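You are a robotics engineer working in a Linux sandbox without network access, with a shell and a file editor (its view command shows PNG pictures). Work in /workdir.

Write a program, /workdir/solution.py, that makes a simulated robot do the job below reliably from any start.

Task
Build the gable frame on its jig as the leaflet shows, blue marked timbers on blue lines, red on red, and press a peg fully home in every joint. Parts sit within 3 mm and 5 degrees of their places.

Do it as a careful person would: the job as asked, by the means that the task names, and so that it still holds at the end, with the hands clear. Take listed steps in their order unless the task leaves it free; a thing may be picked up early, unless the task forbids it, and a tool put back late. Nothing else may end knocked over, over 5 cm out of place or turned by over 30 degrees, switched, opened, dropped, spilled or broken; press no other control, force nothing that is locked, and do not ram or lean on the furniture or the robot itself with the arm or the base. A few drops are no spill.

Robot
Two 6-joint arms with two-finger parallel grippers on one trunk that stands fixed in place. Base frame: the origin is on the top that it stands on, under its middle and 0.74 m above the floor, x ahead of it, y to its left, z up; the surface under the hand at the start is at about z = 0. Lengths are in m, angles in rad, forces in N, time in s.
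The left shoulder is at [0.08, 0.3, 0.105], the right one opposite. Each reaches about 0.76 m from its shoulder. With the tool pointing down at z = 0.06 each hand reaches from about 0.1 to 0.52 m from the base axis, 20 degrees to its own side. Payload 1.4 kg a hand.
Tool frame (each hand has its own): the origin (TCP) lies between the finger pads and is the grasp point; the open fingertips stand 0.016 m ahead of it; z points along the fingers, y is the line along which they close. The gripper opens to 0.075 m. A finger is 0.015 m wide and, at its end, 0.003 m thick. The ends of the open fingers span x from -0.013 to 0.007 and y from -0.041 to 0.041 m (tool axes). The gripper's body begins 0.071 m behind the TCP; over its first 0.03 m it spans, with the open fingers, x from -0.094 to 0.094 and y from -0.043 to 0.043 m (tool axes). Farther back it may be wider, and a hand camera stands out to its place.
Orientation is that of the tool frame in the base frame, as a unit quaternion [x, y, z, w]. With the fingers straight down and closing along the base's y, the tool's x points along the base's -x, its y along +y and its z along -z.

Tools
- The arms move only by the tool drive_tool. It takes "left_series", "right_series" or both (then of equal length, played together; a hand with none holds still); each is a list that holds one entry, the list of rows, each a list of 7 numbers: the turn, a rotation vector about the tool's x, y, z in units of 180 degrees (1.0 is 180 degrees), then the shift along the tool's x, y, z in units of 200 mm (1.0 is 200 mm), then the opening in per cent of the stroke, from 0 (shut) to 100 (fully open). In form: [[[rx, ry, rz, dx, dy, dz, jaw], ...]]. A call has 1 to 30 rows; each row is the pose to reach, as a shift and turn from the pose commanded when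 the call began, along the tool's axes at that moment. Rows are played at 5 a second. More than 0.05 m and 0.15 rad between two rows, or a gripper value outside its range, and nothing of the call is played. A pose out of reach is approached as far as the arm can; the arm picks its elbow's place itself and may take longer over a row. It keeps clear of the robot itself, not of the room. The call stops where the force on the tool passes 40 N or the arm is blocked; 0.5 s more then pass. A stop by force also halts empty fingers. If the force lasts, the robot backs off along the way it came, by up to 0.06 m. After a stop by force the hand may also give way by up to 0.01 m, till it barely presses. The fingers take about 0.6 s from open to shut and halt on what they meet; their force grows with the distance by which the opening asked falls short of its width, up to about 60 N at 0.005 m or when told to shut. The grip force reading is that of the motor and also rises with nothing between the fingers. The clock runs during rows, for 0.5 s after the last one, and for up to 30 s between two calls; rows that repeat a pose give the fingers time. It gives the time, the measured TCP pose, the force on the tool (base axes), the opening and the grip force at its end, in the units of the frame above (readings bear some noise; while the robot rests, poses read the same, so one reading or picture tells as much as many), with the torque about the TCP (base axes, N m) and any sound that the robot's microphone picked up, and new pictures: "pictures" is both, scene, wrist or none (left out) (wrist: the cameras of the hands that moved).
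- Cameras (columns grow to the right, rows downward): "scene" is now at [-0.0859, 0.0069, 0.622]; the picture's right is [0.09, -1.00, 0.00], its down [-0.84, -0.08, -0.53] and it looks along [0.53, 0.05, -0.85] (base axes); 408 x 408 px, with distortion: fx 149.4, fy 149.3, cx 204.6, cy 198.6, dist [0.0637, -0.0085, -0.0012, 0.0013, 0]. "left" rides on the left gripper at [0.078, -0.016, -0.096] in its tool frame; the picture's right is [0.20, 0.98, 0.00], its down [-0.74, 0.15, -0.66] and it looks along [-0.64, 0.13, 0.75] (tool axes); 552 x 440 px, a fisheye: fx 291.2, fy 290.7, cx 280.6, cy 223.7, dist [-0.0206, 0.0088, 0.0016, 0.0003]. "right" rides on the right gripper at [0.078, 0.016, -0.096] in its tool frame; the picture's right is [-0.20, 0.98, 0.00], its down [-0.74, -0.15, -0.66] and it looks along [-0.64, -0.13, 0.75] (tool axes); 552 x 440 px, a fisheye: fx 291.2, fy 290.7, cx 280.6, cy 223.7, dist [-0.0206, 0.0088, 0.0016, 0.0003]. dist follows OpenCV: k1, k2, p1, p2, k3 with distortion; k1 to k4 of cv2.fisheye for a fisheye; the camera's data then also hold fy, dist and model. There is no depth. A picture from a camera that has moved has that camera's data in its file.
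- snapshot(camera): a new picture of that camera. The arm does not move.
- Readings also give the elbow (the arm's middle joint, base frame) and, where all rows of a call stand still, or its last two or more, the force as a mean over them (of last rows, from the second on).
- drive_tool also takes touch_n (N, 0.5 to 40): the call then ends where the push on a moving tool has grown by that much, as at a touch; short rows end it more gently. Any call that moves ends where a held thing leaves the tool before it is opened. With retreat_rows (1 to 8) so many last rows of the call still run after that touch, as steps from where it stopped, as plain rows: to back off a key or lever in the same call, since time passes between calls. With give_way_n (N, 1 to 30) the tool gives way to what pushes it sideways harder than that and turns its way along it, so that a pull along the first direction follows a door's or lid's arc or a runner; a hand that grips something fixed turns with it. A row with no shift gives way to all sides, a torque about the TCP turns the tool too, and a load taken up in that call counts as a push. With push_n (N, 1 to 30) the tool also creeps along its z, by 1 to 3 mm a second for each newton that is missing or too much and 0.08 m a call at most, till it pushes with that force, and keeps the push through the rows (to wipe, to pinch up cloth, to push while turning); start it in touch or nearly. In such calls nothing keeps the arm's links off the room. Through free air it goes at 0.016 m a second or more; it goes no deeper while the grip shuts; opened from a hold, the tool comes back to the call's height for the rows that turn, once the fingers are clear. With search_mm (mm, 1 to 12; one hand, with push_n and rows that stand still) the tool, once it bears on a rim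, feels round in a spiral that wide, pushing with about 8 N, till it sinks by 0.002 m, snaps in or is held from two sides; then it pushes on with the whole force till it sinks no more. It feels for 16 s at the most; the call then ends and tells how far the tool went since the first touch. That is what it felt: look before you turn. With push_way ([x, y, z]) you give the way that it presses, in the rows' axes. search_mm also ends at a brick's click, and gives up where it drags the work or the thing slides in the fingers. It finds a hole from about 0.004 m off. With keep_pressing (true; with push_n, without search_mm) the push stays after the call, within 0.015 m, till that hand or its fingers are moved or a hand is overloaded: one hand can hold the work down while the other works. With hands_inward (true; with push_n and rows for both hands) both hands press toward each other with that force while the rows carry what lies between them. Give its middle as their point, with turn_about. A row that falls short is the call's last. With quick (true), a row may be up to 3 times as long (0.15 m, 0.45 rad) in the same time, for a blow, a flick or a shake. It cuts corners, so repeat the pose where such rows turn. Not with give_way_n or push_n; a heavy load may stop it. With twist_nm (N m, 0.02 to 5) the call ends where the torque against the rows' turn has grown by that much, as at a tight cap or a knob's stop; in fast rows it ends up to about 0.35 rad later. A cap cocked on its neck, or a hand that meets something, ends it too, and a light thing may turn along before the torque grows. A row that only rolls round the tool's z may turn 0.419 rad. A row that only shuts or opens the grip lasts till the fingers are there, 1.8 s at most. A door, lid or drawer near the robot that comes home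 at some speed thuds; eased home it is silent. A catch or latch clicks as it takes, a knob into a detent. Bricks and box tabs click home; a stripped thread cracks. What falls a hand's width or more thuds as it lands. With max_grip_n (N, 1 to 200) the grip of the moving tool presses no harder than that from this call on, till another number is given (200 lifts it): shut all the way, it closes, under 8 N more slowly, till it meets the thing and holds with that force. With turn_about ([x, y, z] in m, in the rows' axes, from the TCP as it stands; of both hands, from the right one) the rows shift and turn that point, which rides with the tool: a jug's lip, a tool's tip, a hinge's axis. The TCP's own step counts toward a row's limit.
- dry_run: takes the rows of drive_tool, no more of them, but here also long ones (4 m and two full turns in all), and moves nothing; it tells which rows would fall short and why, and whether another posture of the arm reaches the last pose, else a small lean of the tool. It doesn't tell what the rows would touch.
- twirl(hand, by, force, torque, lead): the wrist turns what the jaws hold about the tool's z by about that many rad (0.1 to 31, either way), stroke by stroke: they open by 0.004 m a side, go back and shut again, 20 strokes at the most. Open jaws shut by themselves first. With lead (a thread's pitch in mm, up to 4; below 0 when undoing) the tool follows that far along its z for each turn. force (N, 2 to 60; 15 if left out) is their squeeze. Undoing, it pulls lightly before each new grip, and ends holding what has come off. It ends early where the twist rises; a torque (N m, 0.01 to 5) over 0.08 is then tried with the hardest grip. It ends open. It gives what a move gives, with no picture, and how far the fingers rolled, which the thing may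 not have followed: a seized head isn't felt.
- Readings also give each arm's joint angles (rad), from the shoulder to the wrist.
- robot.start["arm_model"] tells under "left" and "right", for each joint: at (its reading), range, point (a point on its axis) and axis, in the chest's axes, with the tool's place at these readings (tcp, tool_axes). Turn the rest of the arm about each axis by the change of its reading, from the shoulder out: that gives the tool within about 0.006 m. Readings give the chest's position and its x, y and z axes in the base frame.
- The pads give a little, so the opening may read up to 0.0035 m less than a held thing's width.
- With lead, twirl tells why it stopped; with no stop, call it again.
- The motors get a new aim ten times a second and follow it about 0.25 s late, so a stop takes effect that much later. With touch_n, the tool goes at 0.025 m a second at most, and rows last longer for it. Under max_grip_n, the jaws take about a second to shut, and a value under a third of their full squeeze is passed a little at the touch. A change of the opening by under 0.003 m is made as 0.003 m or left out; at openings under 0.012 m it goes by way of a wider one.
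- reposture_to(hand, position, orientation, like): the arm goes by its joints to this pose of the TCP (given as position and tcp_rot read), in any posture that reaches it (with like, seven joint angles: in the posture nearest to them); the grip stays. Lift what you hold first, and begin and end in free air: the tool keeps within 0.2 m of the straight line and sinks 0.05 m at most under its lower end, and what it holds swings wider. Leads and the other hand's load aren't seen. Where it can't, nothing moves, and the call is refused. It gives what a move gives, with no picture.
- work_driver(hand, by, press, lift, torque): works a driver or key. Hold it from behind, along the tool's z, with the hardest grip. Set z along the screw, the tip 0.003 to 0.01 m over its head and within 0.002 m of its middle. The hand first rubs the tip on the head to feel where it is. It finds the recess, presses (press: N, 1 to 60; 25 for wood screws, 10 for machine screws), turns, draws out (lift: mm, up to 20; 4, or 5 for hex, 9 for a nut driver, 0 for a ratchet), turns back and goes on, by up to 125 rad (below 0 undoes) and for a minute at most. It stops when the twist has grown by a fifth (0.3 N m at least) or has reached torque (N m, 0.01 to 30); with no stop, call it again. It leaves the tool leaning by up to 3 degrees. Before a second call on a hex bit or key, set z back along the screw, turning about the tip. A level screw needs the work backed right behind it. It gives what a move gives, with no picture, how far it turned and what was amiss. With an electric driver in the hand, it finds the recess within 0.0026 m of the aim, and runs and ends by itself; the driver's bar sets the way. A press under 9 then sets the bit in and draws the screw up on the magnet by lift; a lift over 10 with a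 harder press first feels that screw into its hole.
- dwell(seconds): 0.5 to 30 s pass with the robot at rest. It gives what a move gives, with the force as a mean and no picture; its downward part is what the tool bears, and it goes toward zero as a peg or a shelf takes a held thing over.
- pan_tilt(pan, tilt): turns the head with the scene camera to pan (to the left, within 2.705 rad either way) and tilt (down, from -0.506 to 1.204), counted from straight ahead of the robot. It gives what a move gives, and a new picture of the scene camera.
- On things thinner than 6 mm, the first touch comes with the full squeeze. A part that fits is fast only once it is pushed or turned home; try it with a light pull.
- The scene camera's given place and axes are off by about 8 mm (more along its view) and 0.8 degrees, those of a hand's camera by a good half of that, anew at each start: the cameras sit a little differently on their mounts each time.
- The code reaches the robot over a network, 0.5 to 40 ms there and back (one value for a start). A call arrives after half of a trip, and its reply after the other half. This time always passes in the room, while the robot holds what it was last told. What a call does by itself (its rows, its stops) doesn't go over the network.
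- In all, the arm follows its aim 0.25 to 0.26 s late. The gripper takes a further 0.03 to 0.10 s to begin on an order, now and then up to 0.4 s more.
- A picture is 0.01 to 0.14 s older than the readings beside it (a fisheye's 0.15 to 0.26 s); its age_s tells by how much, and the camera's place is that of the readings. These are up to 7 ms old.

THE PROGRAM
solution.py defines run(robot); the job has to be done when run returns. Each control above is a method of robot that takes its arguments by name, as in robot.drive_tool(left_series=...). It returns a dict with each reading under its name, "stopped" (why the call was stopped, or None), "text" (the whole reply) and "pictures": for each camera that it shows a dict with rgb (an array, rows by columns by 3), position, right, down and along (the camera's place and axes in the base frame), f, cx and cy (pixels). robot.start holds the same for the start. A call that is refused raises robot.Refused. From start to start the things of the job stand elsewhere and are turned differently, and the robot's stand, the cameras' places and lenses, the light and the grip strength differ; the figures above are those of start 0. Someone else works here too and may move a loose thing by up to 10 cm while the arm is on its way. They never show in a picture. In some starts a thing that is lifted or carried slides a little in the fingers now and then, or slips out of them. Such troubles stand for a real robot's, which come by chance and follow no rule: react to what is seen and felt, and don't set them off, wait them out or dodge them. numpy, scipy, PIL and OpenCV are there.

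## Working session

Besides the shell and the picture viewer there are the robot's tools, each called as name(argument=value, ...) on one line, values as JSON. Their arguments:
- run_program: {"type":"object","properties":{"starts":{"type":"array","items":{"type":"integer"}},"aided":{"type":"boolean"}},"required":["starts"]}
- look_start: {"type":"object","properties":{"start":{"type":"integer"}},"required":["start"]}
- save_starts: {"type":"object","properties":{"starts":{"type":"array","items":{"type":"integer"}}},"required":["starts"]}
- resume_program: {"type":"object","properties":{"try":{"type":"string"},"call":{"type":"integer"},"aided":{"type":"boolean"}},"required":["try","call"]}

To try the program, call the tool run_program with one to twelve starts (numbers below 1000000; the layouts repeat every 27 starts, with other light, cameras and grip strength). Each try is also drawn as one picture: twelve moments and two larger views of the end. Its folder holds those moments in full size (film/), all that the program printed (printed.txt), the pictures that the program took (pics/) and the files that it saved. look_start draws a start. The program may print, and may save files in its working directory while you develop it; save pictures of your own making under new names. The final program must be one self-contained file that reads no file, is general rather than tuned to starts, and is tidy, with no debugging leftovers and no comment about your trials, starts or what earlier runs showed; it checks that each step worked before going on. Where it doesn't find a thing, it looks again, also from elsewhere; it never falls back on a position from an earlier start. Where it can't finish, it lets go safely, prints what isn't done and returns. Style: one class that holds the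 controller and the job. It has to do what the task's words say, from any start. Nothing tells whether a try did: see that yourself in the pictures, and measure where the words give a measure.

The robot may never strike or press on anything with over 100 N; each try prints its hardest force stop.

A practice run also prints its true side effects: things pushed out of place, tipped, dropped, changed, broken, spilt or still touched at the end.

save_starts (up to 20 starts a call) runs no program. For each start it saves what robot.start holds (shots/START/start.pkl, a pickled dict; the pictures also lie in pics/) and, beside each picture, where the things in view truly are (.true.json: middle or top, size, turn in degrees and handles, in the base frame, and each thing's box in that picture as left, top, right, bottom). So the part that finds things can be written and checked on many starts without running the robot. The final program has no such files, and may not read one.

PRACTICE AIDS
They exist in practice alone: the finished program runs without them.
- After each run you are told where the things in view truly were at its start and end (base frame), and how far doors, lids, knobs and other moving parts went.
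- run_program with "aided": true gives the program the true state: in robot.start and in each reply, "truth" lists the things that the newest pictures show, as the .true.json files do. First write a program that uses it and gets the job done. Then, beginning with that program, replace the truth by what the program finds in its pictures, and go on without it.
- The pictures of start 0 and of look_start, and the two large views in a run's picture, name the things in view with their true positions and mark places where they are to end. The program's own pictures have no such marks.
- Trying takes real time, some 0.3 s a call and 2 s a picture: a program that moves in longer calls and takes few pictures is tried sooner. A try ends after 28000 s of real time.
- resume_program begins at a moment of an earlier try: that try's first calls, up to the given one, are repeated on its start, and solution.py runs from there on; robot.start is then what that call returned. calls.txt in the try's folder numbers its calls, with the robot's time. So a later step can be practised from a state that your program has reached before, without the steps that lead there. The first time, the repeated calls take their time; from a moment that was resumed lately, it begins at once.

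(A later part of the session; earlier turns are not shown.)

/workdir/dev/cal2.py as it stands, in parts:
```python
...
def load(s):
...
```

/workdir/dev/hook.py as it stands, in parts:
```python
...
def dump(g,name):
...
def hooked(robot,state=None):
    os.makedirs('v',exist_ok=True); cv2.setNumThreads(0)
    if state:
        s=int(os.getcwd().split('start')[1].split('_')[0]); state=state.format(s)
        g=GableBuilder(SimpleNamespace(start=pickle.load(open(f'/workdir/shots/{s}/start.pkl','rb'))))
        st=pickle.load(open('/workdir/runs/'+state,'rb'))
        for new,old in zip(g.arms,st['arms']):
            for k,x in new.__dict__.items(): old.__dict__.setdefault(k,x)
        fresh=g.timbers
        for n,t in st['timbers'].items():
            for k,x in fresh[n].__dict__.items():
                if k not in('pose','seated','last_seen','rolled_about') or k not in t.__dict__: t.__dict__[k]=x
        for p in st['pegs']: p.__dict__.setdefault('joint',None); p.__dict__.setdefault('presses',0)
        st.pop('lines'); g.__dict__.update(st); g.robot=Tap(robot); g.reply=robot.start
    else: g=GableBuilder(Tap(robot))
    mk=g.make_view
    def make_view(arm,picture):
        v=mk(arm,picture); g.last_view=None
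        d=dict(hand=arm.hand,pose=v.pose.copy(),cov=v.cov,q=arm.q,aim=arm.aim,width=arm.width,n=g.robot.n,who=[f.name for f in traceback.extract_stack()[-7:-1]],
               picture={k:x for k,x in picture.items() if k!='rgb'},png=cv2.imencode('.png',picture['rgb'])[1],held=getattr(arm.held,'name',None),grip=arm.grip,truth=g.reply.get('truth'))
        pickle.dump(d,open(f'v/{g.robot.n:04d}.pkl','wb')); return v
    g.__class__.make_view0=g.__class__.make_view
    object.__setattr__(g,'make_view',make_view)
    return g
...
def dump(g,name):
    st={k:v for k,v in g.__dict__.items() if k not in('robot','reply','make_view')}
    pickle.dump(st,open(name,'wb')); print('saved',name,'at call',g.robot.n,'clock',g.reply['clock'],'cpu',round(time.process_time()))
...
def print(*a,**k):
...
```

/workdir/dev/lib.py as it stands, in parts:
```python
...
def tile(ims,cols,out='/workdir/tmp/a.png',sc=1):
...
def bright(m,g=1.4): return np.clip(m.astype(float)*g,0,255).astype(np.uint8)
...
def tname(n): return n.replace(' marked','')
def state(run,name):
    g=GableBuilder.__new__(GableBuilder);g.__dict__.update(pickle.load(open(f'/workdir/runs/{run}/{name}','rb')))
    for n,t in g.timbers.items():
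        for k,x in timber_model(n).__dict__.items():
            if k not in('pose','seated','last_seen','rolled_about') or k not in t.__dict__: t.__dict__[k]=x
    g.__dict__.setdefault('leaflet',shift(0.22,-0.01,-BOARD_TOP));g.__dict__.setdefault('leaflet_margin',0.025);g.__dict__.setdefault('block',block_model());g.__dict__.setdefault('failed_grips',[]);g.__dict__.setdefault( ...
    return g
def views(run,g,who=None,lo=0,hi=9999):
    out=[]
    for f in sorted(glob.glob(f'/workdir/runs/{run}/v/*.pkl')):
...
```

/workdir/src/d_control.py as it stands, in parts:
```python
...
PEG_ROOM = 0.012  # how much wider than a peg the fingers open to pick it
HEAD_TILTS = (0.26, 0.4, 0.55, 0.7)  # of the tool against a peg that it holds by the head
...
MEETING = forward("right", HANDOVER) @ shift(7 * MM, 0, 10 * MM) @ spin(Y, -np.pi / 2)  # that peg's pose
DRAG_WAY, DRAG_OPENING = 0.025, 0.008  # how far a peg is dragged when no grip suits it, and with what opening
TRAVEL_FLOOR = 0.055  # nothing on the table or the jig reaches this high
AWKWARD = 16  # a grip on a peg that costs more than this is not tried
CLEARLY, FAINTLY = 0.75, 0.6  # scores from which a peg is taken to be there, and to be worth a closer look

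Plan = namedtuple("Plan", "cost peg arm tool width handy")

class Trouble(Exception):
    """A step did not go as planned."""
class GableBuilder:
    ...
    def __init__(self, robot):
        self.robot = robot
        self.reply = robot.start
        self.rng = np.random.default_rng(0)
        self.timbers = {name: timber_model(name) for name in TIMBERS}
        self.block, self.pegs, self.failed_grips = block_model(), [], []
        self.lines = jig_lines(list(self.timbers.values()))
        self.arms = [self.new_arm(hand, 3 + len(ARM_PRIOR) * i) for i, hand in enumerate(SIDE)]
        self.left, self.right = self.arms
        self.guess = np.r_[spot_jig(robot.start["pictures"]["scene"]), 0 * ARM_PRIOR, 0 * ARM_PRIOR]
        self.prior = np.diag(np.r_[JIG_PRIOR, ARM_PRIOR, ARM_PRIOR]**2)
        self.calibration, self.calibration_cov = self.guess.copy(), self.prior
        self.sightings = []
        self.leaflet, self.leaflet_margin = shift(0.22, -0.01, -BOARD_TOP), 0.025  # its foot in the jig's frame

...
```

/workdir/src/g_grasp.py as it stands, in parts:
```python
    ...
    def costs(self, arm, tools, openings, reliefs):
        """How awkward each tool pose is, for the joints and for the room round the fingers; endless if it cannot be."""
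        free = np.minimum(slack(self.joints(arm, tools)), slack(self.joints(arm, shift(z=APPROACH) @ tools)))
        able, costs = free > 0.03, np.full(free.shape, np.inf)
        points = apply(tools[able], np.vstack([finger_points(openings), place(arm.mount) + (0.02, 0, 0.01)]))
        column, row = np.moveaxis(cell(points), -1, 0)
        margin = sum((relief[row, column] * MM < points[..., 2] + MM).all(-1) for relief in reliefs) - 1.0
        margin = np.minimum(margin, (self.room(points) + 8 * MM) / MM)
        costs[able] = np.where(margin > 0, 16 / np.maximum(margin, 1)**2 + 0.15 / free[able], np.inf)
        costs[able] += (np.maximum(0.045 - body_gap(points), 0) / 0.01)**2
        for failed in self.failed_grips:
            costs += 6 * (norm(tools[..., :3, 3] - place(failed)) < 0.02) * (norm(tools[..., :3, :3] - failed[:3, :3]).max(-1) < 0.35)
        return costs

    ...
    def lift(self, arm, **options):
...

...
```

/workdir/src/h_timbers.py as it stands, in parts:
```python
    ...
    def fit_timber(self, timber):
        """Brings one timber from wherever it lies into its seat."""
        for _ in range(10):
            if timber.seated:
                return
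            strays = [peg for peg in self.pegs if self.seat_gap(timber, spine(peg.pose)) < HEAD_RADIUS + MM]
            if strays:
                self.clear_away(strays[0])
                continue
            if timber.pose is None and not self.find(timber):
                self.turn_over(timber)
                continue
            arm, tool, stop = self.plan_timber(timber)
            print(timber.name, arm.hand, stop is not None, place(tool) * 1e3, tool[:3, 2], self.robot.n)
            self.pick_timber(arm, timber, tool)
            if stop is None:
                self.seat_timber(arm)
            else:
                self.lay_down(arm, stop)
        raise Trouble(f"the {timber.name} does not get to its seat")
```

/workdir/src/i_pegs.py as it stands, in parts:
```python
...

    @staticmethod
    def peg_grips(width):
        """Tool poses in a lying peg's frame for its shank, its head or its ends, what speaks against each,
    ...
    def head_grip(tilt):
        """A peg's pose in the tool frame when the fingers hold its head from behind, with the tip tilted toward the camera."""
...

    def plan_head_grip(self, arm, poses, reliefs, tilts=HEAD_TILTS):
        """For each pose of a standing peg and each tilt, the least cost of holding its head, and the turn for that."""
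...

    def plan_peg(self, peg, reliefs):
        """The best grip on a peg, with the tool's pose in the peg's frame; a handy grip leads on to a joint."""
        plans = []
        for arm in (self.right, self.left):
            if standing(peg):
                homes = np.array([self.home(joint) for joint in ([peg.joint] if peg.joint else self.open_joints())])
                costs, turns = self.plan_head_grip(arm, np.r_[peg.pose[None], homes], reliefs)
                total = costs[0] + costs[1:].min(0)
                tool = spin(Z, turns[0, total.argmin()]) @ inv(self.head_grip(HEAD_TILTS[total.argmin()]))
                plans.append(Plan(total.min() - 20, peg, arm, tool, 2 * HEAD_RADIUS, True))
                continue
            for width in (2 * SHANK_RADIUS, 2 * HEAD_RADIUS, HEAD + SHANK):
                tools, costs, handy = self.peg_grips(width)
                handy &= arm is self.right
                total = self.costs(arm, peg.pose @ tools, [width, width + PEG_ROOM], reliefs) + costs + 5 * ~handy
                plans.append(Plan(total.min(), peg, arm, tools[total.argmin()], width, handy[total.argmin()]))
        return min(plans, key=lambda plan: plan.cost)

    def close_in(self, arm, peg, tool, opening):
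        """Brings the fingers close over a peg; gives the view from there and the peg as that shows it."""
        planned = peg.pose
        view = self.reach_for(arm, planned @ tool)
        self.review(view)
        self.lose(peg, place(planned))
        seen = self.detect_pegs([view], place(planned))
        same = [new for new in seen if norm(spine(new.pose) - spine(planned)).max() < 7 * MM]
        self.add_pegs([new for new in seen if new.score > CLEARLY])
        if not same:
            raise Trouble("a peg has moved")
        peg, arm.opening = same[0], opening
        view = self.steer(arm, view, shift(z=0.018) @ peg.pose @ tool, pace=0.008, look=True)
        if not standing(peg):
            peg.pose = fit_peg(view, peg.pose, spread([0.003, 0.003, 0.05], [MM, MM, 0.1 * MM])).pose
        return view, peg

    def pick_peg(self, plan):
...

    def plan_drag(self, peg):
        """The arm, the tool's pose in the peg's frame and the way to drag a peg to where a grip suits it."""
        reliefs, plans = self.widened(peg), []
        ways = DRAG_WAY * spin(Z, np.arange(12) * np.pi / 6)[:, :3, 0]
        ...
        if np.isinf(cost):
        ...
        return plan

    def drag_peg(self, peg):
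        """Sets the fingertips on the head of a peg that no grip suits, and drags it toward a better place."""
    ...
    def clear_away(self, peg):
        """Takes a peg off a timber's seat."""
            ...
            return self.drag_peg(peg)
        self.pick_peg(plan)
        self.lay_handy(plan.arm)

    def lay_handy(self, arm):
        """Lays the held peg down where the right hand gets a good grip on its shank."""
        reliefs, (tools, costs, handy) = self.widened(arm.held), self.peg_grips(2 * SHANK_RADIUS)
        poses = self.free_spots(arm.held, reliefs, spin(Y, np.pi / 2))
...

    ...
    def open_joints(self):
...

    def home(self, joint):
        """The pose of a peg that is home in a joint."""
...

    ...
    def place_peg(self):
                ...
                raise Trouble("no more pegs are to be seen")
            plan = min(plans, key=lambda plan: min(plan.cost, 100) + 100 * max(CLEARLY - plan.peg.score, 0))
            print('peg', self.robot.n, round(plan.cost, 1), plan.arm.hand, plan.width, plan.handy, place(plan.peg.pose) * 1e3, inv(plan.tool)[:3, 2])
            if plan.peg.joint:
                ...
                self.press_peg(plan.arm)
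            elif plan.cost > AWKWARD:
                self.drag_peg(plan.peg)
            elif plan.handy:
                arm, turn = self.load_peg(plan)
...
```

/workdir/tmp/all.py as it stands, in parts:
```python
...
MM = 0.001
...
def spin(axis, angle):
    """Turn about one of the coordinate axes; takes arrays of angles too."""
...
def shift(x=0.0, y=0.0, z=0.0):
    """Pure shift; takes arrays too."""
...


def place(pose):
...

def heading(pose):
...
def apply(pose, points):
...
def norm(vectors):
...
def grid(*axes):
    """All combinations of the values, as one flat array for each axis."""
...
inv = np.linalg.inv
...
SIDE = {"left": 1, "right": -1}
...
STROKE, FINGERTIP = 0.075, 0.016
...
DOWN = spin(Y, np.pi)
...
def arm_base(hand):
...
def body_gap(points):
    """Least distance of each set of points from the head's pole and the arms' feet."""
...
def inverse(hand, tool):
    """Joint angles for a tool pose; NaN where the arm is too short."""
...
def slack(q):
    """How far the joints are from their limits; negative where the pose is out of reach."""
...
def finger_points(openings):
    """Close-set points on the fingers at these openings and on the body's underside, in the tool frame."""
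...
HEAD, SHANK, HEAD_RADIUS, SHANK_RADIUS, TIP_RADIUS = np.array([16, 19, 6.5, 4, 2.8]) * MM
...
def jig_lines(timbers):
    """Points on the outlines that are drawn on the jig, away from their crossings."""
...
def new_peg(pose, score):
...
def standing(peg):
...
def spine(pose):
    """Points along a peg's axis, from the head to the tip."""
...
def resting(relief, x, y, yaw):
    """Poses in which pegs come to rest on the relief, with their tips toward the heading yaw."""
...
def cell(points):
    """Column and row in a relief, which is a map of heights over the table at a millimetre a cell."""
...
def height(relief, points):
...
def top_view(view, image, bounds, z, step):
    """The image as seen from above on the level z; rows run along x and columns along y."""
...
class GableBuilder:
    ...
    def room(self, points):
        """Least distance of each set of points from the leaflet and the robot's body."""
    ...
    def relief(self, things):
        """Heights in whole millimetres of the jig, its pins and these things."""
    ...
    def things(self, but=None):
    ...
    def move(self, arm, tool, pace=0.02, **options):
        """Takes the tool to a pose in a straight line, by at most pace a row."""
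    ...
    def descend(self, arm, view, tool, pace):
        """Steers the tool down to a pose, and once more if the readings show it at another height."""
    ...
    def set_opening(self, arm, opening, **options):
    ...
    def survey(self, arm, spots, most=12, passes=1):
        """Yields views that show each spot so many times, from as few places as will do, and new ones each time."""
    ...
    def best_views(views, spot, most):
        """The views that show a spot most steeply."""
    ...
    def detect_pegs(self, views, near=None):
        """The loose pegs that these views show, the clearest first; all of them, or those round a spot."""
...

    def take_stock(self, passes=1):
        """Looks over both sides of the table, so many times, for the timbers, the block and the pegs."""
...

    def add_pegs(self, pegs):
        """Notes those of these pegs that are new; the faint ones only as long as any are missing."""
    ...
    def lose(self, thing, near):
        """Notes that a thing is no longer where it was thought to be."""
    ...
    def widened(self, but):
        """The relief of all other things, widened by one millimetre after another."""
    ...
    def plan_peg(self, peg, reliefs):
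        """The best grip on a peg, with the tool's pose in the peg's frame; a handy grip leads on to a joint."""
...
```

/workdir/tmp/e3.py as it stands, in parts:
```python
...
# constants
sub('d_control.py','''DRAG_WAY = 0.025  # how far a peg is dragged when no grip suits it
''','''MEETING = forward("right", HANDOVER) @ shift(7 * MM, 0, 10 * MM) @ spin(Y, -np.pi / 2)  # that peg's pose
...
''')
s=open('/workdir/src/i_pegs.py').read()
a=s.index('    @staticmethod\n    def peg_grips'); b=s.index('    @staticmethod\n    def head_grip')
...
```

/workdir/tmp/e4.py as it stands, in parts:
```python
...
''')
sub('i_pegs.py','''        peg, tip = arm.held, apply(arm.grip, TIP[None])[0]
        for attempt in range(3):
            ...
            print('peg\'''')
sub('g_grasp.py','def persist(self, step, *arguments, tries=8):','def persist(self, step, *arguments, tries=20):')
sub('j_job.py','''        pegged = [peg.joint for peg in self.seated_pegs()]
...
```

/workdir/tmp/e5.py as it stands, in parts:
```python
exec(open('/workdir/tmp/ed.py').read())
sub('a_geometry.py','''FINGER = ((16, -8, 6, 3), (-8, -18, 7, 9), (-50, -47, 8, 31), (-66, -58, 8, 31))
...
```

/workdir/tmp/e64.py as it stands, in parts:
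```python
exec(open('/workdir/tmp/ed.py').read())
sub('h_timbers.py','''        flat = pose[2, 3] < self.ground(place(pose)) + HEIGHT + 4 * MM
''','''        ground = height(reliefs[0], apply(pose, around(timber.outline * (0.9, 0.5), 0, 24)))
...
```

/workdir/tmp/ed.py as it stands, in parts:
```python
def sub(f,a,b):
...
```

```bash
cd /workdir; cat > tmp/t70.py <<'E'
exec(open('/workdir/dev/lib.py').read())
# all known peg places (from surveys) in the base frame + cost map on one layout
g=state('036_start2','t7.pkl'); g.robot=SimpleNamespace(n=0); g.failed_grips=[]; g.pegs=[]
rel=g.widened(None); rng=np.random.default_rng(1)
S=1.0
im=np.dstack([np.clip(rel[0].astype(int)*5+40,0,255).astype(np.uint8)]*3)
def px(p): return tuple(cell(np.asarray(p)).tolist())
for h in SIDE: cv2.circle(im,px(arm_base(h)),60,(200,200,200),1)
cv2.circle(im,px([0,0,0]),75,(200,200,200),1)
t=time.time(); res=[]
N=int(sys.argv[1]) if len(sys.argv)>1 else 400
while len(res)<N:
    x,y,yaw=rng.uniform(-0.04,0.69),rng.uniform(-0.5,0.05),rng.uniform(-np.pi,np.pi)
    P=resting(rel[0],np.array([x]),np.array([y]),np.array([yaw]))[0]
    sp=spine(P)
    if P[2,3]>0.014 or body_gap(sp)<0.007 or g.room(sp)<-0.005: continue
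    near=height(cv2.dilate(rel[0],np.ones((41,41),np.uint8)),sp).max()>0 or body_gap(sp)<0.07 or g.room(sp)<0.07 or x>0.58
    if not near and rng.random()<0.9: continue
    pl=g.plan_peg(new_peg(P,1),rel); res.append((pl.cost,P))
    c=(0,255,0) if pl.cost<10 else (255,255,0) if pl.cost<16 else (255,140,0) if pl.cost<30 else (255,0,0) if np.isfinite(pl.cost) else (255,0,255)
    cv2.line(im,px(sp[0]),px(sp[-1]),c,2); cv2.circle(im,px(sp[1]),4,c,-1)
print((time.time()-t)/N,np.histogram([min(r[0],999) for r in res],[0,10,16,30,998,1000])[0])
pickle.dump(res,open('tmp/map.pkl','wb'))
for f in sorted(glob.glob('runs/008_start*/s2.pkl'))+sorted(glob.glob('runs/03[67]_start*/survey.pkl')):
    for p in pickle.load(open(f,'rb'))['pegs']:
        if p.score>0.75: cv2.circle(im,px(place(p.pose)),2,(80,160,255),-1)
tile([im[250:950,50:900]],1,sc=1.3)
E
python3 tmp/t70.py
```

```text
0.16471048772335053 [273  59  25   4  39]
```

View /workdir/tmp/a.png

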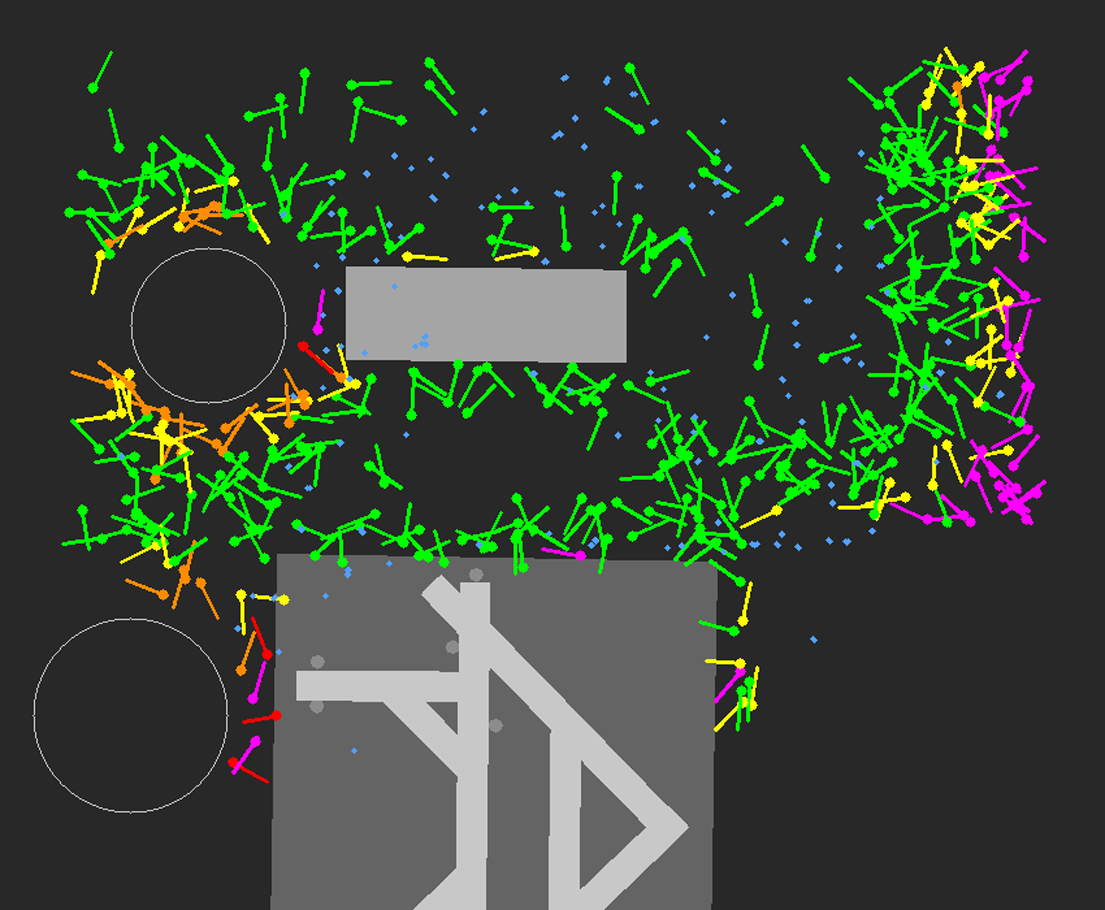

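```bash
cd /workdir; cat > tmp/t71.py <<'E'
exec(open('/workdir/dev/lib.py').read())
hard=[]
for f in sorted(glob.glob('runs/008_start*/s2.pkl'))+sorted(glob.glob('runs/036_start*/t7.pkl'))+sorted(glob.glob('runs/037_start*/survey.pkl')):
    g=state(f.split('/')[1],f.split('/')[2]); g.robot=SimpleNamespace(n=0); g.failed_grips=[]
    pegs=sorted(g.pegs,key=lambda p:-p.score)[:11]; g.pegs=pegs
    for p in pegs: p.joint=None
    if '008' in f: g.leaflet_margin=0.012
    t=time.time()
    P=sorted([g.plan_peg(p,g.widened(p)) for p in pegs],key=lambda p:p.cost)
    print(f[5:],round(time.time()-t,1),[f"{p.cost:.0f}{p.arm.hand[0]}{p.width*1e3:.0f}"+(str((place(p.peg.pose)[:2]*1e3).round().astype(int)) if p.cost>9 else '') for p in P if p.cost>7])
E
python3 tmp/t71.py
```

```text
008_start0/s2.pkl 3.4 ['8r13', '8r35']
008_start11/s2.pkl 3.1 ['7r8', '9r8[ 548 -195]', '35r35[ 668 -246]']
008_start12/s2.pkl 2.4 ['8r8']
008_start13/s2.pkl 2.6 ['7r8', '14r35[ 354 -131]', '17r35[ 159 -327]']
008_start2/s2.pkl 2.5 ['7l13', '16l13[ 82 -67]']
008_start3/s2.pkl 2.2 ['12r35[525 -59]', '16r13[ 143 -346]']
008_start4/s2.pkl 2.2 ['7r13', '8r13', '9r13', '12r13[ 160 -326]', '13r13[ 537 -135]', '22r13[ 126 -245]']
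008_start5/s2.pkl 2.8 ['9r13', '10r8[114 -49]', '10r35[ 437 -196]', '14r8[ 148 -308]']
008_start6/s2.pkl 2.3 ['8r13', '13l13[ 151 -281]']
008_start7/s2.pkl 2.7 ['8r8', '13r35[ 309 -263]', '13r35[ 268 -131]']
008_start8/s2.pkl 2.7 ['7r13', '12r13[ 162 -284]', '15r13[ 413 -129]']
036_start11/t7.pkl 3.4 ['7r13', '7r8', '7r8', '20r35[ 669 -248]']
036_start13/t7.pkl 2.2 ['14r35[ 355 -131]', '16r35[ 160 -327]']
036_start14/t7.pkl 2.5 ['7r8', '28r35[ 514 -129]', 'infr8[562 -59]']
036_start2/t7.pkl 2.3 ['7l13', '15l13[ 83 -67]']
036_start3/t7.pkl 2.3 ['8r13', '9r13[526 -58]', '15r13[ 143 -346]']
036_start7/t7.pkl 2.6 ['12r35[ 268 -132]', '13r35[ 310 -263]']
037_start11/survey.pkl 3.3 ['7r13', '7r8', 'infr8[ 670 -247]']
037_start13/survey.pkl 2.8 ['7r8', '14r35[ 355 -131]', '17r35[ 160 -327]']
037_start14/survey.pkl 2.4 ['7r8', '14r35[ 513 -130]', 'infr8[561 -60]']
037_start4/survey.pkl 2.8 ['7l13', '8r13', '9r13', '12r13[ 160 -326]', '15r35[ 538 -134]', '22r13[ 125 -246]']
037_start5/survey.pkl 2.8 ['9r35', '9r8[114 -49]', '10r35[ 436 -195]', '14r8[ 148 -308]']
037_start6/survey.pkl 1.9 ['11r35[ 324 -138]', '23r13[ 150 -281]']
037_start7/survey.pkl 2.3 ['9r35', '13r35[ 311 -263]']
037_start8/survey.pkl 2.1 ['7r13', '11r35[ 497 -132]', '12r13[ 162 -284]', 'infr8[ 413 -129]']
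```

```bash
cd /workdir; cat tmp/ed.py; cat > tmp/e70.py <<'E'
exec(open('/workdir/tmp/ed.py').read())
s=open('/workdir/src/i_pegs.py').read()
a=s.index('    @staticmethod\n    def peg_grips'); b=s.index('    @staticmethod\n    def head_grip')
new='''    def peg_grips(self, width):
        """Tool poses in a lying peg's frame for its shank, its head or its ends, the plainest first,
        what speaks against each, and which of them let the right hand pass it to the left one."""
        ends, shank = width == HEAD + SHANK, width == 2 * SHANK_RADIUS
        plain = grid((0, np.pi), np.linspace(-0.6, 0.6, 9), [0] if ends else (0, -0.2, 0.2), [0], [0], [0], (0.5 * MM, 3 * MM))
        ranges = [0, 0.85, 0.12 if ends else 0.35, 0.1 if shank else 0.7 - 0.3 * ends, 6 * MM * (not shank), 4 * MM, 0]
        odd = self.rng.triangular(-1, 0, 1, (7, 3000)) * np.c_[ranges]
        odd[:2], odd[6] = (np.pi * (np.arange(3000) % 2), np.linspace(-ranges[1], ranges[1], 3000)), 0.5 * MM
        turn, tilt, lean, skew, aside, across, clear = np.c_[plain, odd]
        tools = (spin(Y, np.pi / 2) @ spin(Z, turn + skew + ends * np.pi / 2) @ spin(X, lean) @ spin(Y, tilt)
                 @ shift(MM + aside, across, -FINGERTIP))
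        points = apply(tools, finger_points([width + PEG_ROOM]))
        depth = HEAD_RADIUS - clear - points[..., 0].max(1)
        beside, above = (np.where(points[..., 0] + depth[:, None] > -reach, points[..., 2], 1).min(1)
                         for reach in (HEAD_RADIUS + MM, 24 * MM))
        tools = shift(depth, 0, 3.5 * MM - beside if shank else (SHANK * ends - HEAD) / 2) @ tools
        off_centre = np.abs(aside) + np.abs(skew) * width / 2
        off_middle = np.abs(across) + np.abs(skew) * 5 * MM
        costs = (((6 * MM - depth) / (3 * MM))**2 + 2 * ends + (off_centre / (3 * MM))**2 + (off_middle / (2 * MM))**2
                 + (lean / 0.25)**2 + (np.maximum(np.abs(tilt) - 0.6, 0) / 0.15)**2)
        handy = shank & (beside - above < 2.6 * MM) & (slack(inverse("right", MEETING @ tools)) > 0.1)
        keep = np.flatnonzero(((lean == 0) | (clear < MM)) & (off_centre < 7 * MM) & (off_middle < 5 * MM) & (depth > 0))
        keep = keep[np.argsort(costs[keep] + 100 * (keep >= plain.shape[1]))]
        return tools[keep], costs[keep], handy[keep]

'''
open('/workdir/src/i_pegs.py','w').write(s[:a]+new+s[b:])
sub('i_pegs.py','''    def plan_peg(self, peg, reliefs):
        """The best grip on a peg, with the tool's pose in the peg's frame; a handy grip leads on to a joint."""''','''    def plan_peg(self, peg, reliefs, choice=150):
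        """The best grip on a peg, with the tool's pose in the peg's frame; a handy grip leads on to a joint."""''')
sub('i_pegs.py','''            for width in (2 * SHANK_RADIUS, 2 * HEAD_RADIUS, HEAD + SHANK):
                tools, costs, handy = self.peg_grips(width)
                handy &= arm is self.right
''','''            for width, grips in self.grips.items():
                tools, costs, handy = (column[:choice] for column in grips)
                handy = handy & (arm is self.right)
''')
sub('i_pegs.py','self.widened(arm.held), self.peg_grips(2 * SHANK_RADIUS)','self.widened(arm.held), self.grips[2 * SHANK_RADIUS]')
sub('d_control.py','''        self.lines = jig_lines''','''        self.grips = {width: self.peg_grips(width) for width in (2 * SHANK_RADIUS, 2 * HEAD_RADIUS, HEAD + SHANK)}
        self.lines = jig_lines''')
E
python3 tmp/e70.py
python3 - <<'E'
s=open('/workdir/dev/lib.py').read()
s=s.replace("g.lines=jig_lines(list(g.timbers.values()))\n    return g","g.lines=jig_lines(list(g.timbers.values()))\n    if not GR: GR.update({w:g.peg_grips(w) for w in (2*SHANK_RADIUS,2*HEAD_RADIUS,HEAD+SHANK)})\n    g.grips=GR\n    return g").replace("def state(run,name):","GR={}\ndef state(run,name):")
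open('/workdir/dev/lib.py','w').write(s)
s=open('/workdir/dev/hook.py').read()
s=s.replace("st.pop('lines');","st.pop('lines'); st.pop('grips',0);").replace("not in('robot','reply','make_view')}","not in('robot','reply','make_view','grips')}")
open('/workdir/dev/hook.py','w').write(s)
E
cat > tmp/t71.py <<'E'
exec(open('/workdir/dev/lib.py').read())
for f in sorted(glob.glob('runs/036_start*/t7.pkl'))+sorted(glob.glob('runs/037_start*/survey.pkl')):
    g=state(f.split('/')[1],f.split('/')[2]); g.robot=SimpleNamespace(n=0); g.failed_grips=[]
    pegs=sorted(g.pegs,key=lambda p:-p.score)[:11]; g.pegs=pegs
    for p in pegs: p.joint=None
    t=time.time()
    P=sorted([g.plan_peg(p,g.widened(p)) for p in pegs],key=lambda p:p.cost); t1=time.time()
    F=[(p,g.plan_peg(p.peg,g.widened(p.peg),None)) for p in P if p.cost>10]
    print(f[5:],round(t1-t,1),round(time.time()-t1,1),[f"{(place(p.peg.pose)[:2]*1e3).round().astype(int)}{p.cost:.0f}{p.arm.hand[0]}{p.width*1e3:.0f}>{q.cost:.0f}{q.arm.hand[0]}{q.width*1e3:.0f}" for p,q in F])
print({w:len(v[0]) for w,v in GR.items()})
E
python3 tmp/t71.py
```

```text
def sub(f,a,b):
    f='/workdir/'+(f if '/' in f else 'src/'+f); s=open(f).read(); assert s.count(a)==1,(f,s.count(a),a); open(f,'w').write(s.replace(a,b))
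036_start11/t7.pkl 1.8 0.3 ['[ 669 -248]infr8>11r35']
036_start13/t7.pkl 1.0 2.9 ['[ 160 -327]17r35>14r8', '[ 355 -131]infr8>16r35']
036_start14/t7.pkl 1.4 1.0 ['[ 514 -129]infr8>17r35', '[562 -59]infr8>35r13']
036_start2/t7.pkl 1.3 2.8 ['[ 83 -67]33l13>16l13']
036_start3/t7.pkl 1.2 2.2 ['[526 -58]10r13>10r13', '[ 143 -346]23r35>17r13']
036_start7/t7.pkl 1.3 3.5 ['[ 310 -263]infr8>15r35', '[ 268 -132]infr8>12r35']
037_start11/survey.pkl 1.4 0.3 ['[ 670 -247]infr8>12r35']
037_start13/survey.pkl 1.5 4.5 ['[ 160 -327]17r35>14r8', '[ 355 -131]infr8>16r35']
037_start14/survey.pkl 2.3 1.8 ['[ 513 -130]infr8>16r35', '[561 -60]infr8>infr8']
037_start4/survey.pkl 2.1 4.2 ['[ 160 -326]17r35>15r13', '[ 125 -246]25r13>22r13']
037_start5/survey.pkl 1.4 3.7 ['[ 436 -195]13r35>5r8', '[ 148 -308]15r8>13r8']
037_start6/survey.pkl 1.6 5.6 ['[ 150 -281]27r35>20l13', '[ 324 -138]infr8>12r35']
037_start7/survey.pkl 2.1 2.1 ['[ 311 -263]infr8>15r35']
037_start8/survey.pkl 1.6 4.2 ['[ 497 -132]12r35>11r35', '[ 162 -284]21r13>15r13', '[ 413 -129]infr8>33r35']
{np.float64(0.008): 2360, np.float64(0.013000000000000001): 2033, np.float64(0.035): 2137}
```

```bash
cd /workdir; cat > tmp/t72.py <<'E'
exec(open('/workdir/dev/lib.py').read())
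ims=[]
for run,xy in (('037_start14',(561,-60)),('037_start8',(413,-129)),('037_start14',(513,-130)),('037_start6',(150,-281)),('037_start4',(125,-246)),('037_start13',(160,-327))):
    g=state(run,'survey.pkl'); g.robot=SimpleNamespace(n=0)
    p=min(g.pegs,key=lambda p:norm(place(p.pose)[:2]*1e3-xy))
    v=g.best_views(views(run,g,'take_stock'),place(p.pose),1)[0]
    J=inv(g.jig)@p.pose; print(run,(spine(J)[[0,-1]]*1e3).round(1).tolist(),place(g.leaflet))
    rel=g.relief(g.things(None)); c=cell(place(p.pose))
    top,_=top_view(v,v.picture['rgb'],place(p.pose)[:2,None]+(-0.08,0.08),0.008,MM/2.5)
    ims.append(bright(top[:400,:400].swapaxes(0,1),1.5)); r=rel[c[1]-80:c[1]+80,c[0]-80:c[0]+80]
    ims.append(cv2.resize(np.dstack([np.clip(r*7+40,0,255)]*3).astype(np.uint8),(400,400),interpolation=0))
tile(ims,4)
E
python3 tmp/t72.py
```

```text
037_start14 [[201.1, -129.8, -5.5], [191.9, -161.5, -5.5]] [ 0.225  0.    -0.012]
037_start8 [[31.6, -222.6, -5.5], [61.2, -207.9, -5.5]] [ 0.219 -0.039 -0.012]
037_start14 [[163.3, -219.9, -5.5], [132.0, -209.3, -5.5]] [ 0.225  0.    -0.012]
037_start6 [[-203.5, -353.6, -5.5], [-232.2, -369.8, -5.5]] [ 0.21  -0.003 -0.012]
037_start4 [[-242.8, -310.0, -5.5], [-225.6, -338.1, -5.5]] [ 0.225 -0.009 -0.012]
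037_start13 [[-223.3, -408.0, -5.5], [-190.6, -403.9, -5.5]] [ 0.228 -0.009 -0.012]
```

View /workdir/tmp/a.png

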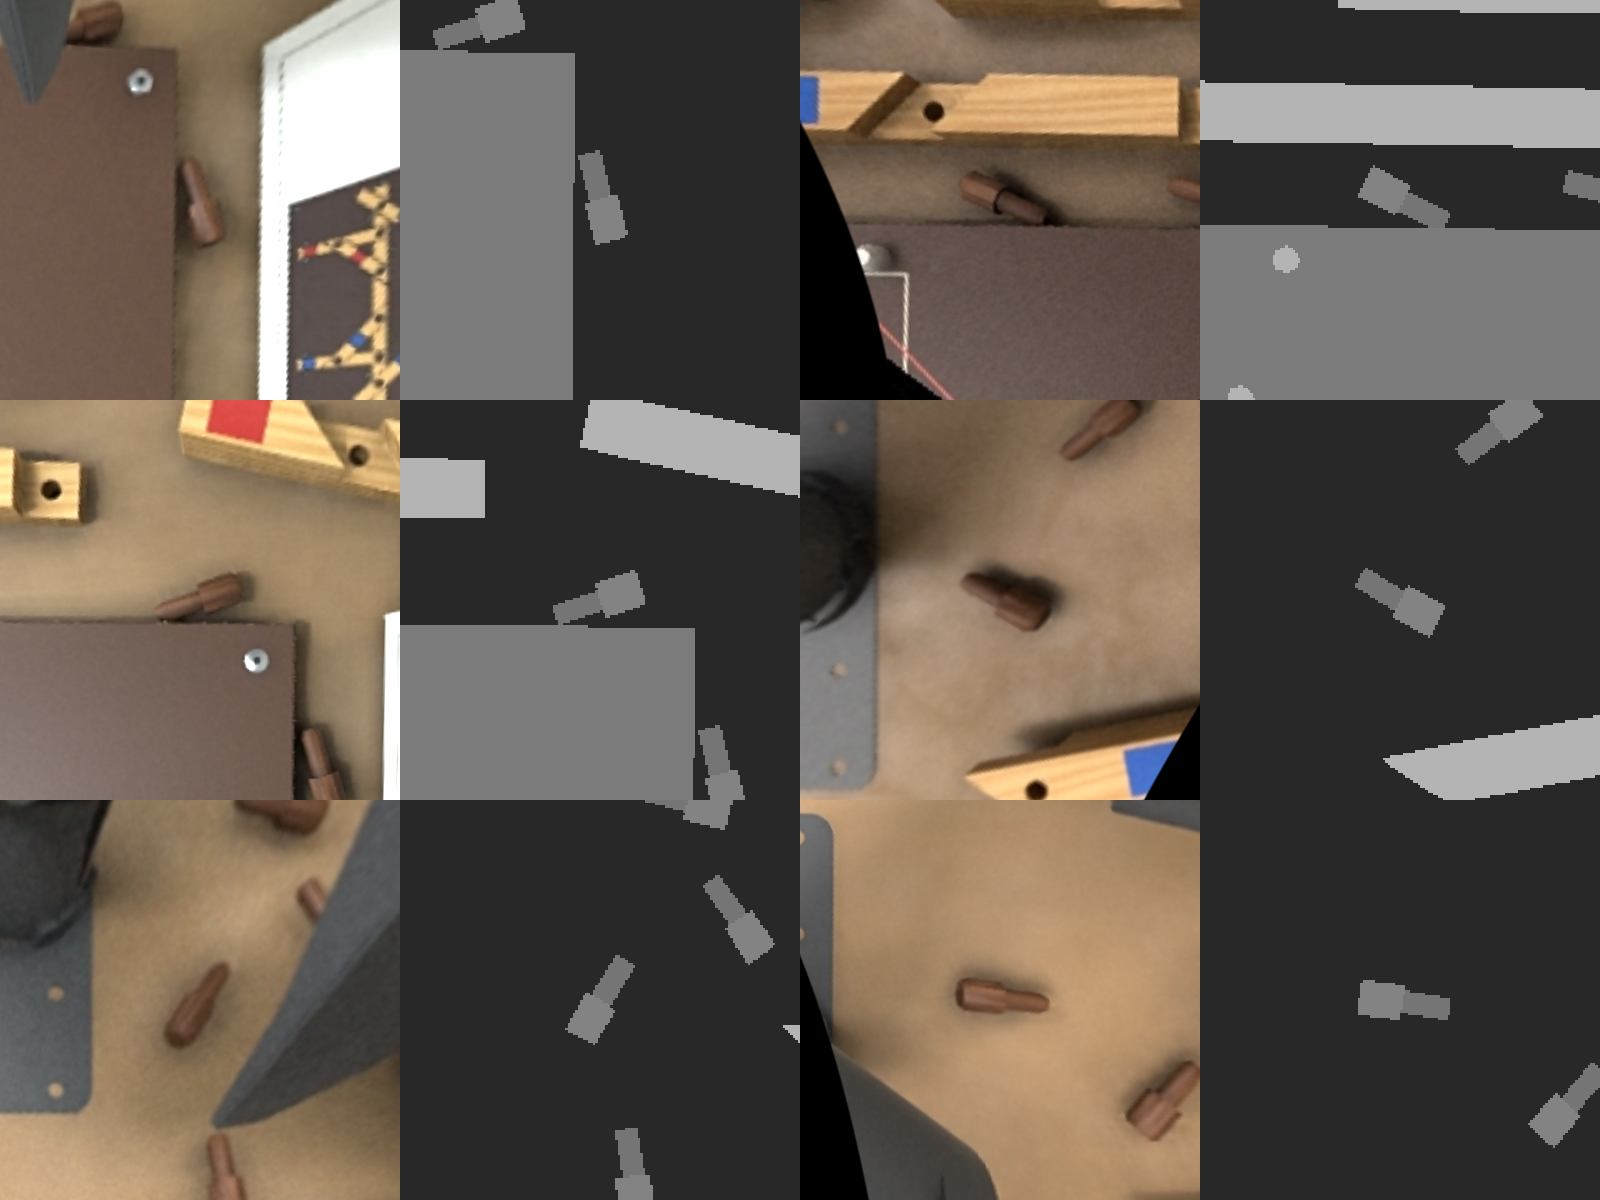

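```bash
cd /workdir; cat > tmp/e71.py <<'E'
exec(open('/workdir/tmp/ed.py').read())
s=open('/workdir/src/i_pegs.py').read()
a=s.index('    def peg_grips'); b=s.index('    @staticmethod\n    def head_grip')
new='''    @staticmethod
    def peg_grips(width, styles=PLAIN_GRIPS):
        """Tool poses in a lying peg's frame for its shank, its head or its ends, what speaks against each,
        and which of them let the right hand pass it to the left one."""
        ends, shank = width == HEAD + SHANK, width == 2 * SHANK_RADIUS
        turn, clear, tilt, lean, skew, aside, across = (styles * [1, 1, 1, 1 - ends, 1 - shank, 1 - shank, 1]).T
        tools = (spin(Y, np.pi / 2) @ spin(Z, turn + skew + ends * np.pi / 2) @ spin(X, lean) @ spin(Y, tilt)
                 @ shift(MM + aside, across, -FINGERTIP))
        points = apply(tools, finger_points([width + PEG_ROOM]))
        depth = HEAD_RADIUS - clear - points[..., 0].max(1)
        beside, above = (np.where(points[..., 0] + depth[:, None] > -reach, points[..., 2], 1).min(1)
                         for reach in (HEAD_RADIUS + MM, 24 * MM))
        tools = shift(depth, 0, 3.5 * MM - beside if shank else (SHANK * ends - HEAD) / 2) @ tools
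        off_centre, off_middle = np.abs(aside) + np.abs(skew) * width / 2, np.abs(across) + np.abs(skew) * 5 * MM
        costs = (((6 * MM - depth) / (3 * MM))**2 + 2 * ends + (off_centre / (3 * MM))**2 + (off_middle / (2 * MM))**2
                 + (np.maximum(np.abs(tilt) - 0.6, 0) / 0.15)**2)
        sound = ((lean == 0) | (clear < MM)) & (off_centre < 7 * MM) & (off_middle < 5 * MM) & (depth > -MM)
        handy = shank & (beside - above < 2.6 * MM) & (slack(inverse("right", MEETING @ tools)) > 0.1)
        return tools, np.where(sound, costs, np.inf), handy

'''
s=s[:a]+new+s[b:]
a=s.index('    def plan_peg'); b=s.index('    def close_in')
new='''    def plan_side_grip(self, arm, peg, width, reliefs, thorough):
        """The best of the plain grips of this width on a lying peg, or the best that a search finds."""
        styles, scale = PLAIN_GRIPS, GRIP_SPREAD
        if thorough:
            styles = np.repeat(styles[styles[:, 1] < MM], 30, 0)
            styles = np.vstack([PLAIN_GRIPS, styles + scale * self.rng.normal(size=styles.shape)])
        for _ in range(5 if thorough else 1):
            tools, costs, handy = self.peg_grips(width, styles)
            handy &= arm is self.right
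            costs += self.costs(arm, peg.pose @ tools, [width, width + PEG_ROOM], reliefs) + 5 * ~handy
            order, scale = np.argsort(costs)[:12], 0.6 * scale
            styles = np.vstack([styles[order], np.repeat(styles[order], 20, 0) + scale * self.rng.normal(size=(240, 7))])
        return Plan(costs[order[0]], peg, arm, tools[order[0]], width, handy[order[0]])

    def plan_peg(self, peg, reliefs, thorough=False):
        """The best grip on a peg, with the tool's pose in the peg's frame; a handy grip leads on to a joint."""
        plans = []
        for arm in (self.right, self.left):
            if standing(peg):
                homes = np.array([self.home(joint) for joint in ([peg.joint] if peg.joint else self.open_joints())])
                costs, turns = self.plan_head_grip(arm, np.r_[peg.pose[None], homes], reliefs)
                total = costs[0] + costs[1:].min(0)
                tool = spin(Z, turns[0, total.argmin()]) @ inv(self.head_grip(HEAD_TILTS[total.argmin()]))
                plans.append(Plan(total.min() - 20, peg, arm, tool, 2 * HEAD_RADIUS, True))
            elif norm(place(peg.pose) - arm_base(arm.hand)) < 0.68:
                plans += [self.plan_side_grip(arm, peg, width, reliefs, thorough)
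                          for width in (2 * SHANK_RADIUS, 2 * HEAD_RADIUS, HEAD + SHANK)]
        return min(plans, key=lambda plan: plan.cost, default=Plan(np.inf, peg))

    def plan_push(self, peg, reliefs):
        """The best way to push a peg with the shut fingers toward a place where a grip suits it."""
        plans, middle = [Plan(np.inf, peg)], place(peg.pose)
        ground, yaw = height(reliefs[0], spine(peg.pose)).min(), np.arctan2(*peg.pose[1::-1, 2])
        turn, tilt, lean, aside = grid(np.arange(12) * np.pi / 6, np.linspace(-0.6, 0.6, 7), (0, -0.3, 0.3), np.arange(-9, 10, 6) * MM)
        tools = spin(Z, turn) @ DOWN @ spin(X, lean) @ spin(Y, tilt) @ shift(MM, 0, -FINGERTIP)
        tools = shift(-PUSH_RUN, aside, ground + MM - apply(tools, finger_points([0]))[..., 2].min(1)) @ tools
        with_peg = self.widened(None)
        for course in shift(*middle[:2]) @ spin(Z, heading(self.jig) + np.arange(16) * np.pi / 8):
            way = course[:3, 0]
            stops = resting(reliefs[0], *(middle + np.outer((0.5, 1), PUSH_RUN * way)).T[:2], yaw)
            if stops[:, 2, 3].max() > middle[2] + 2 * MM or self.room(spine(stops[-1])) < 0:
                continue
            gain = min(self.plan_peg(new_peg(stops[-1], 1), reliefs).cost, AWKWARD)
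            for arm in self.arms:
                costs = np.maximum(self.costs(arm, course @ tools, [0], with_peg),
                                   self.costs(arm, shift(*2 * PUSH_RUN * way) @ course @ tools, [0], reliefs))
                costs += 8 + gain + 4 * tilt**2 + 20 * lean**2 + (aside / (6 * MM))**2
                plans.append(Plan(costs.min(), peg, arm, inv(peg.pose) @ course @ tools[costs.argmin()], way=way))
        return min(plans, key=lambda plan: plan.cost)

    def improve(self, plan):
        """Looks harder for a way to get at a lying peg whose plain grips are awkward."""
        peg, reliefs = plan.peg, self.widened(plan.peg)
        if plan.cost > PLAIN and not standing(peg):
            plan = self.plan_peg(peg, reliefs, thorough=True)
            if plan.cost > AWKWARD:
                plan = min(plan, self.plan_push(peg, reliefs), key=lambda plan: plan.cost)
        if np.isinf(plan.cost):
            self.lose(peg, place(peg.pose))
            raise Trouble("a peg is out of the fingers' reach")
        return plan

'''
s=s[:a]+new+s[b:]
a=s.index('    def plan_drag'); b=s.index('    def lay_handy')
new='''    def push_peg(self, plan):
        arm = plan.arm
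        view, peg = self.close_in(arm, plan.peg, plan.tool, 0)
        start = peg.pose
        self.descend(arm, view, start @ plan.tool, 0.005)
        self.lose(peg, place(start))
        self.move(arm, shift(*2 * PUSH_RUN * plan.way) @ self.tool(arm, arm.want), pace=0.005)
        self.lift(arm)
        self.add_pegs(self.detect_pegs([self.set_opening(arm, STROKE, look=True)], place(start) + PUSH_RUN * plan.way))

    def relocate(self, plan):
        """Brings a peg to a better place."""
        if plan.way is None:
            self.pick_peg(plan)
            self.lay_handy(plan.arm)
        else:
            self.push_peg(plan)

'''
s=s[:a]+new+s[b:]
open('/workdir/src/i_pegs.py','w').write(s)
sub('i_pegs.py','self.widened(arm.held), self.grips[2 * SHANK_RADIUS]','self.widened(arm.held), self.peg_grips(2 * SHANK_RADIUS)')
sub('d_control.py','''        self.grips = {width: self.peg_grips(width) for width in (2 * SHANK_RADIUS, 2 * HEAD_RADIUS, HEAD + SHANK)}
''','')
sub('i_pegs.py','''            plan = min(plans, key=lambda plan: min(plan.cost, 100) + 100 * max(CLEARLY - plan.peg.score, 0))
''','''            plan = self.improve(min(plans, key=lambda plan: min(plan.cost, 100) + 100 * max(CLEARLY - plan.peg.score, 0)))
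''')
sub('i_pegs.py','''            elif plan.cost > AWKWARD:
                self.drag_peg(plan.peg)
''','')
sub('i_pegs.py','''                self.pick_peg(plan)
                self.lay_handy(plan.arm)
            if len''','''                self.relocate(plan)
            if len''')
sub('i_pegs.py',"plan.width, plan.handy, place(plan.peg.pose) * 1e3, inv(plan.tool)[:3, 2])","round(plan.width, 3), plan.handy, place(plan.peg.pose) * 1e3, inv(plan.tool)[:3, 2], plan.way)")
sub('h_timbers.py','self.clear_away(strays[0])','self.relocate(self.improve(self.plan_peg(strays[0], self.widened(strays[0]))))')
sub('d_control.py','''DRAG_WAY, DRAG_OPENING = 0.025, 0.008  # how far a peg is dragged when no grip suits it, and with what opening
''','''# Styles of gripping a lying peg: turn, clearance under the fingers, tilt, lean, skew, and shift aside and across.
PLAIN_GRIPS = grid((0, np.pi), (0.5 * MM, 3 * MM), np.linspace(-0.6, 0.6, 9), (0, -0.2, 0.2), [0], [0], [0]).T
GRIP_SPREAD = np.array([0, 0, 0.12, 0.08, 0.22, 2.5 * MM, 1.7 * MM])
PUSH_RUN = 0.028  # a push on a peg begins this far before its middle and ends as far beyond it
''')
sub('d_control.py','AWKWARD = 16  # a grip on a peg that costs more than this is not tried','PLAIN, AWKWARD = 8, 20  # costs of a grip on a peg from which odd grips are considered, and pushes too')
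sub('d_control.py','Plan = namedtuple("Plan", "cost peg arm tool width handy")','Plan = namedtuple("Plan", "cost peg arm tool width handy way", defaults=(None, None, 0, False, None))')
sub('g_grasp.py','np.where(margin > 0, 16 / np.maximum(margin, 1)**2','np.where(margin >= 0, 16 / np.maximum(margin, 0.8)**2')
E
python3 tmp/e71.py
python3 - <<'E'
s=open('/workdir/dev/lib.py').read()
s=s.replace("\n    if not GR: GR.update({w:g.peg_grips(w) for w in (2*SHANK_RADIUS,2*HEAD_RADIUS,HEAD+SHANK)})\n    g.grips=GR","")
open('/workdir/dev/lib.py','w').write(s)
E
cat > tmp/t71.py <<'E'
exec(open('/workdir/dev/lib.py').read())
for f in sorted(glob.glob('runs/036_start*/t7.pkl'))+sorted(glob.glob('runs/037_start*/survey.pkl')):
    g=state(f.split('/')[1],f.split('/')[2]); g.robot=SimpleNamespace(n=0); g.failed_grips=[]
    pegs=sorted(g.pegs,key=lambda p:-p.score)[:11]; g.pegs=pegs
    for p in pegs: p.joint=None
    t=time.time()
    P=sorted([g.plan_peg(p,g.widened(p)) for p in pegs],key=lambda p:p.cost); t1=time.time()
    F=[(p,g.plan_peg(p.peg,g.widened(p.peg),True)) for p in P if p.cost>10]; t2=time.time()
    U=[g.plan_push(p.peg,g.widened(p.peg)) if q.cost>14 else None for p,q in F]
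    print(f[5:],round(t1-t,1),round(t2-t1,1),round(time.time()-t2,1),[f"{(place(p.peg.pose)[:2]*1e3).round().astype(int)}{p.cost:.0f}>{q.cost:.0f}{q.arm.hand[0]}{q.width*1e3:.0f}"+(f" push{u.cost:.0f}{u.way}" if u else '') for (p,q),u in zip(F,U)])
E
python3 tmp/t71.py
```

```text
036_start11/t7.pkl 2.6 1.1 0.0 ['[ 669 -248]inf>10r35']
036_start13/t7.pkl 1.4 7.7 0.0 ['[ 160 -327]17>10r8', '[ 355 -131]inf>13r35']
036_start14/t7.pkl 1.7 3.1 1.3 ['[ 514 -129]inf>11r13', '[562 -59]inf>infr8 push30[0.372 0.928 0.   ]']
036_start2/t7.pkl 1.5 5.5 0.0 ['[ 83 -67]28>13l13']
036_start3/t7.pkl 1.1 4.2 0.0 ['[ 143 -346]20>14r13']
036_start7/t7.pkl 1.7 6.8 0.0 ['[ 268 -132]34>11r35', '[ 310 -263]inf>14r35']
037_start11/survey.pkl 1.5 0.7 0.0 ['[ 670 -247]inf>10r35']
037_start13/survey.pkl 1.3 7.1 0.0 ['[ 160 -327]17>10r8', '[ 355 -131]inf>14r35']
037_start14/survey.pkl 1.1 3.3 1.2 ['[ 513 -130]inf>11r13', '[561 -60]inf>29r35 push32[-0.01  1.    0.  ]']
037_start4/survey.pkl 1.4 9.2 6.6 ['[ 160 -326]17>12r13', '[ 125 -246]23>21r8 push35[-0.385  0.923  0.   ]', '[ 538 -134]inf>12r35']
037_start5/survey.pkl 0.9 5.4 0.0 ['[ 148 -308]14>13r8', '[ 436 -195]22>4r8']
037_start6/survey.pkl 1.1 5.4 4.7 ['[ 150 -281]27>16r13 push33[ 0.715 -0.699  0.   ]', '[ 324 -138]inf>12r35']
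037_start7/survey.pkl 1.0 2.7 0.0 ['[ 311 -263]inf>13r35']
037_start8/survey.pkl 1.6 7.2 2.1 ['[ 162 -284]22>11r13', '[ 497 -132]29>11r35', '[ 413 -129]inf>19r35 push29[-1.    -0.015  0.   ]']
```

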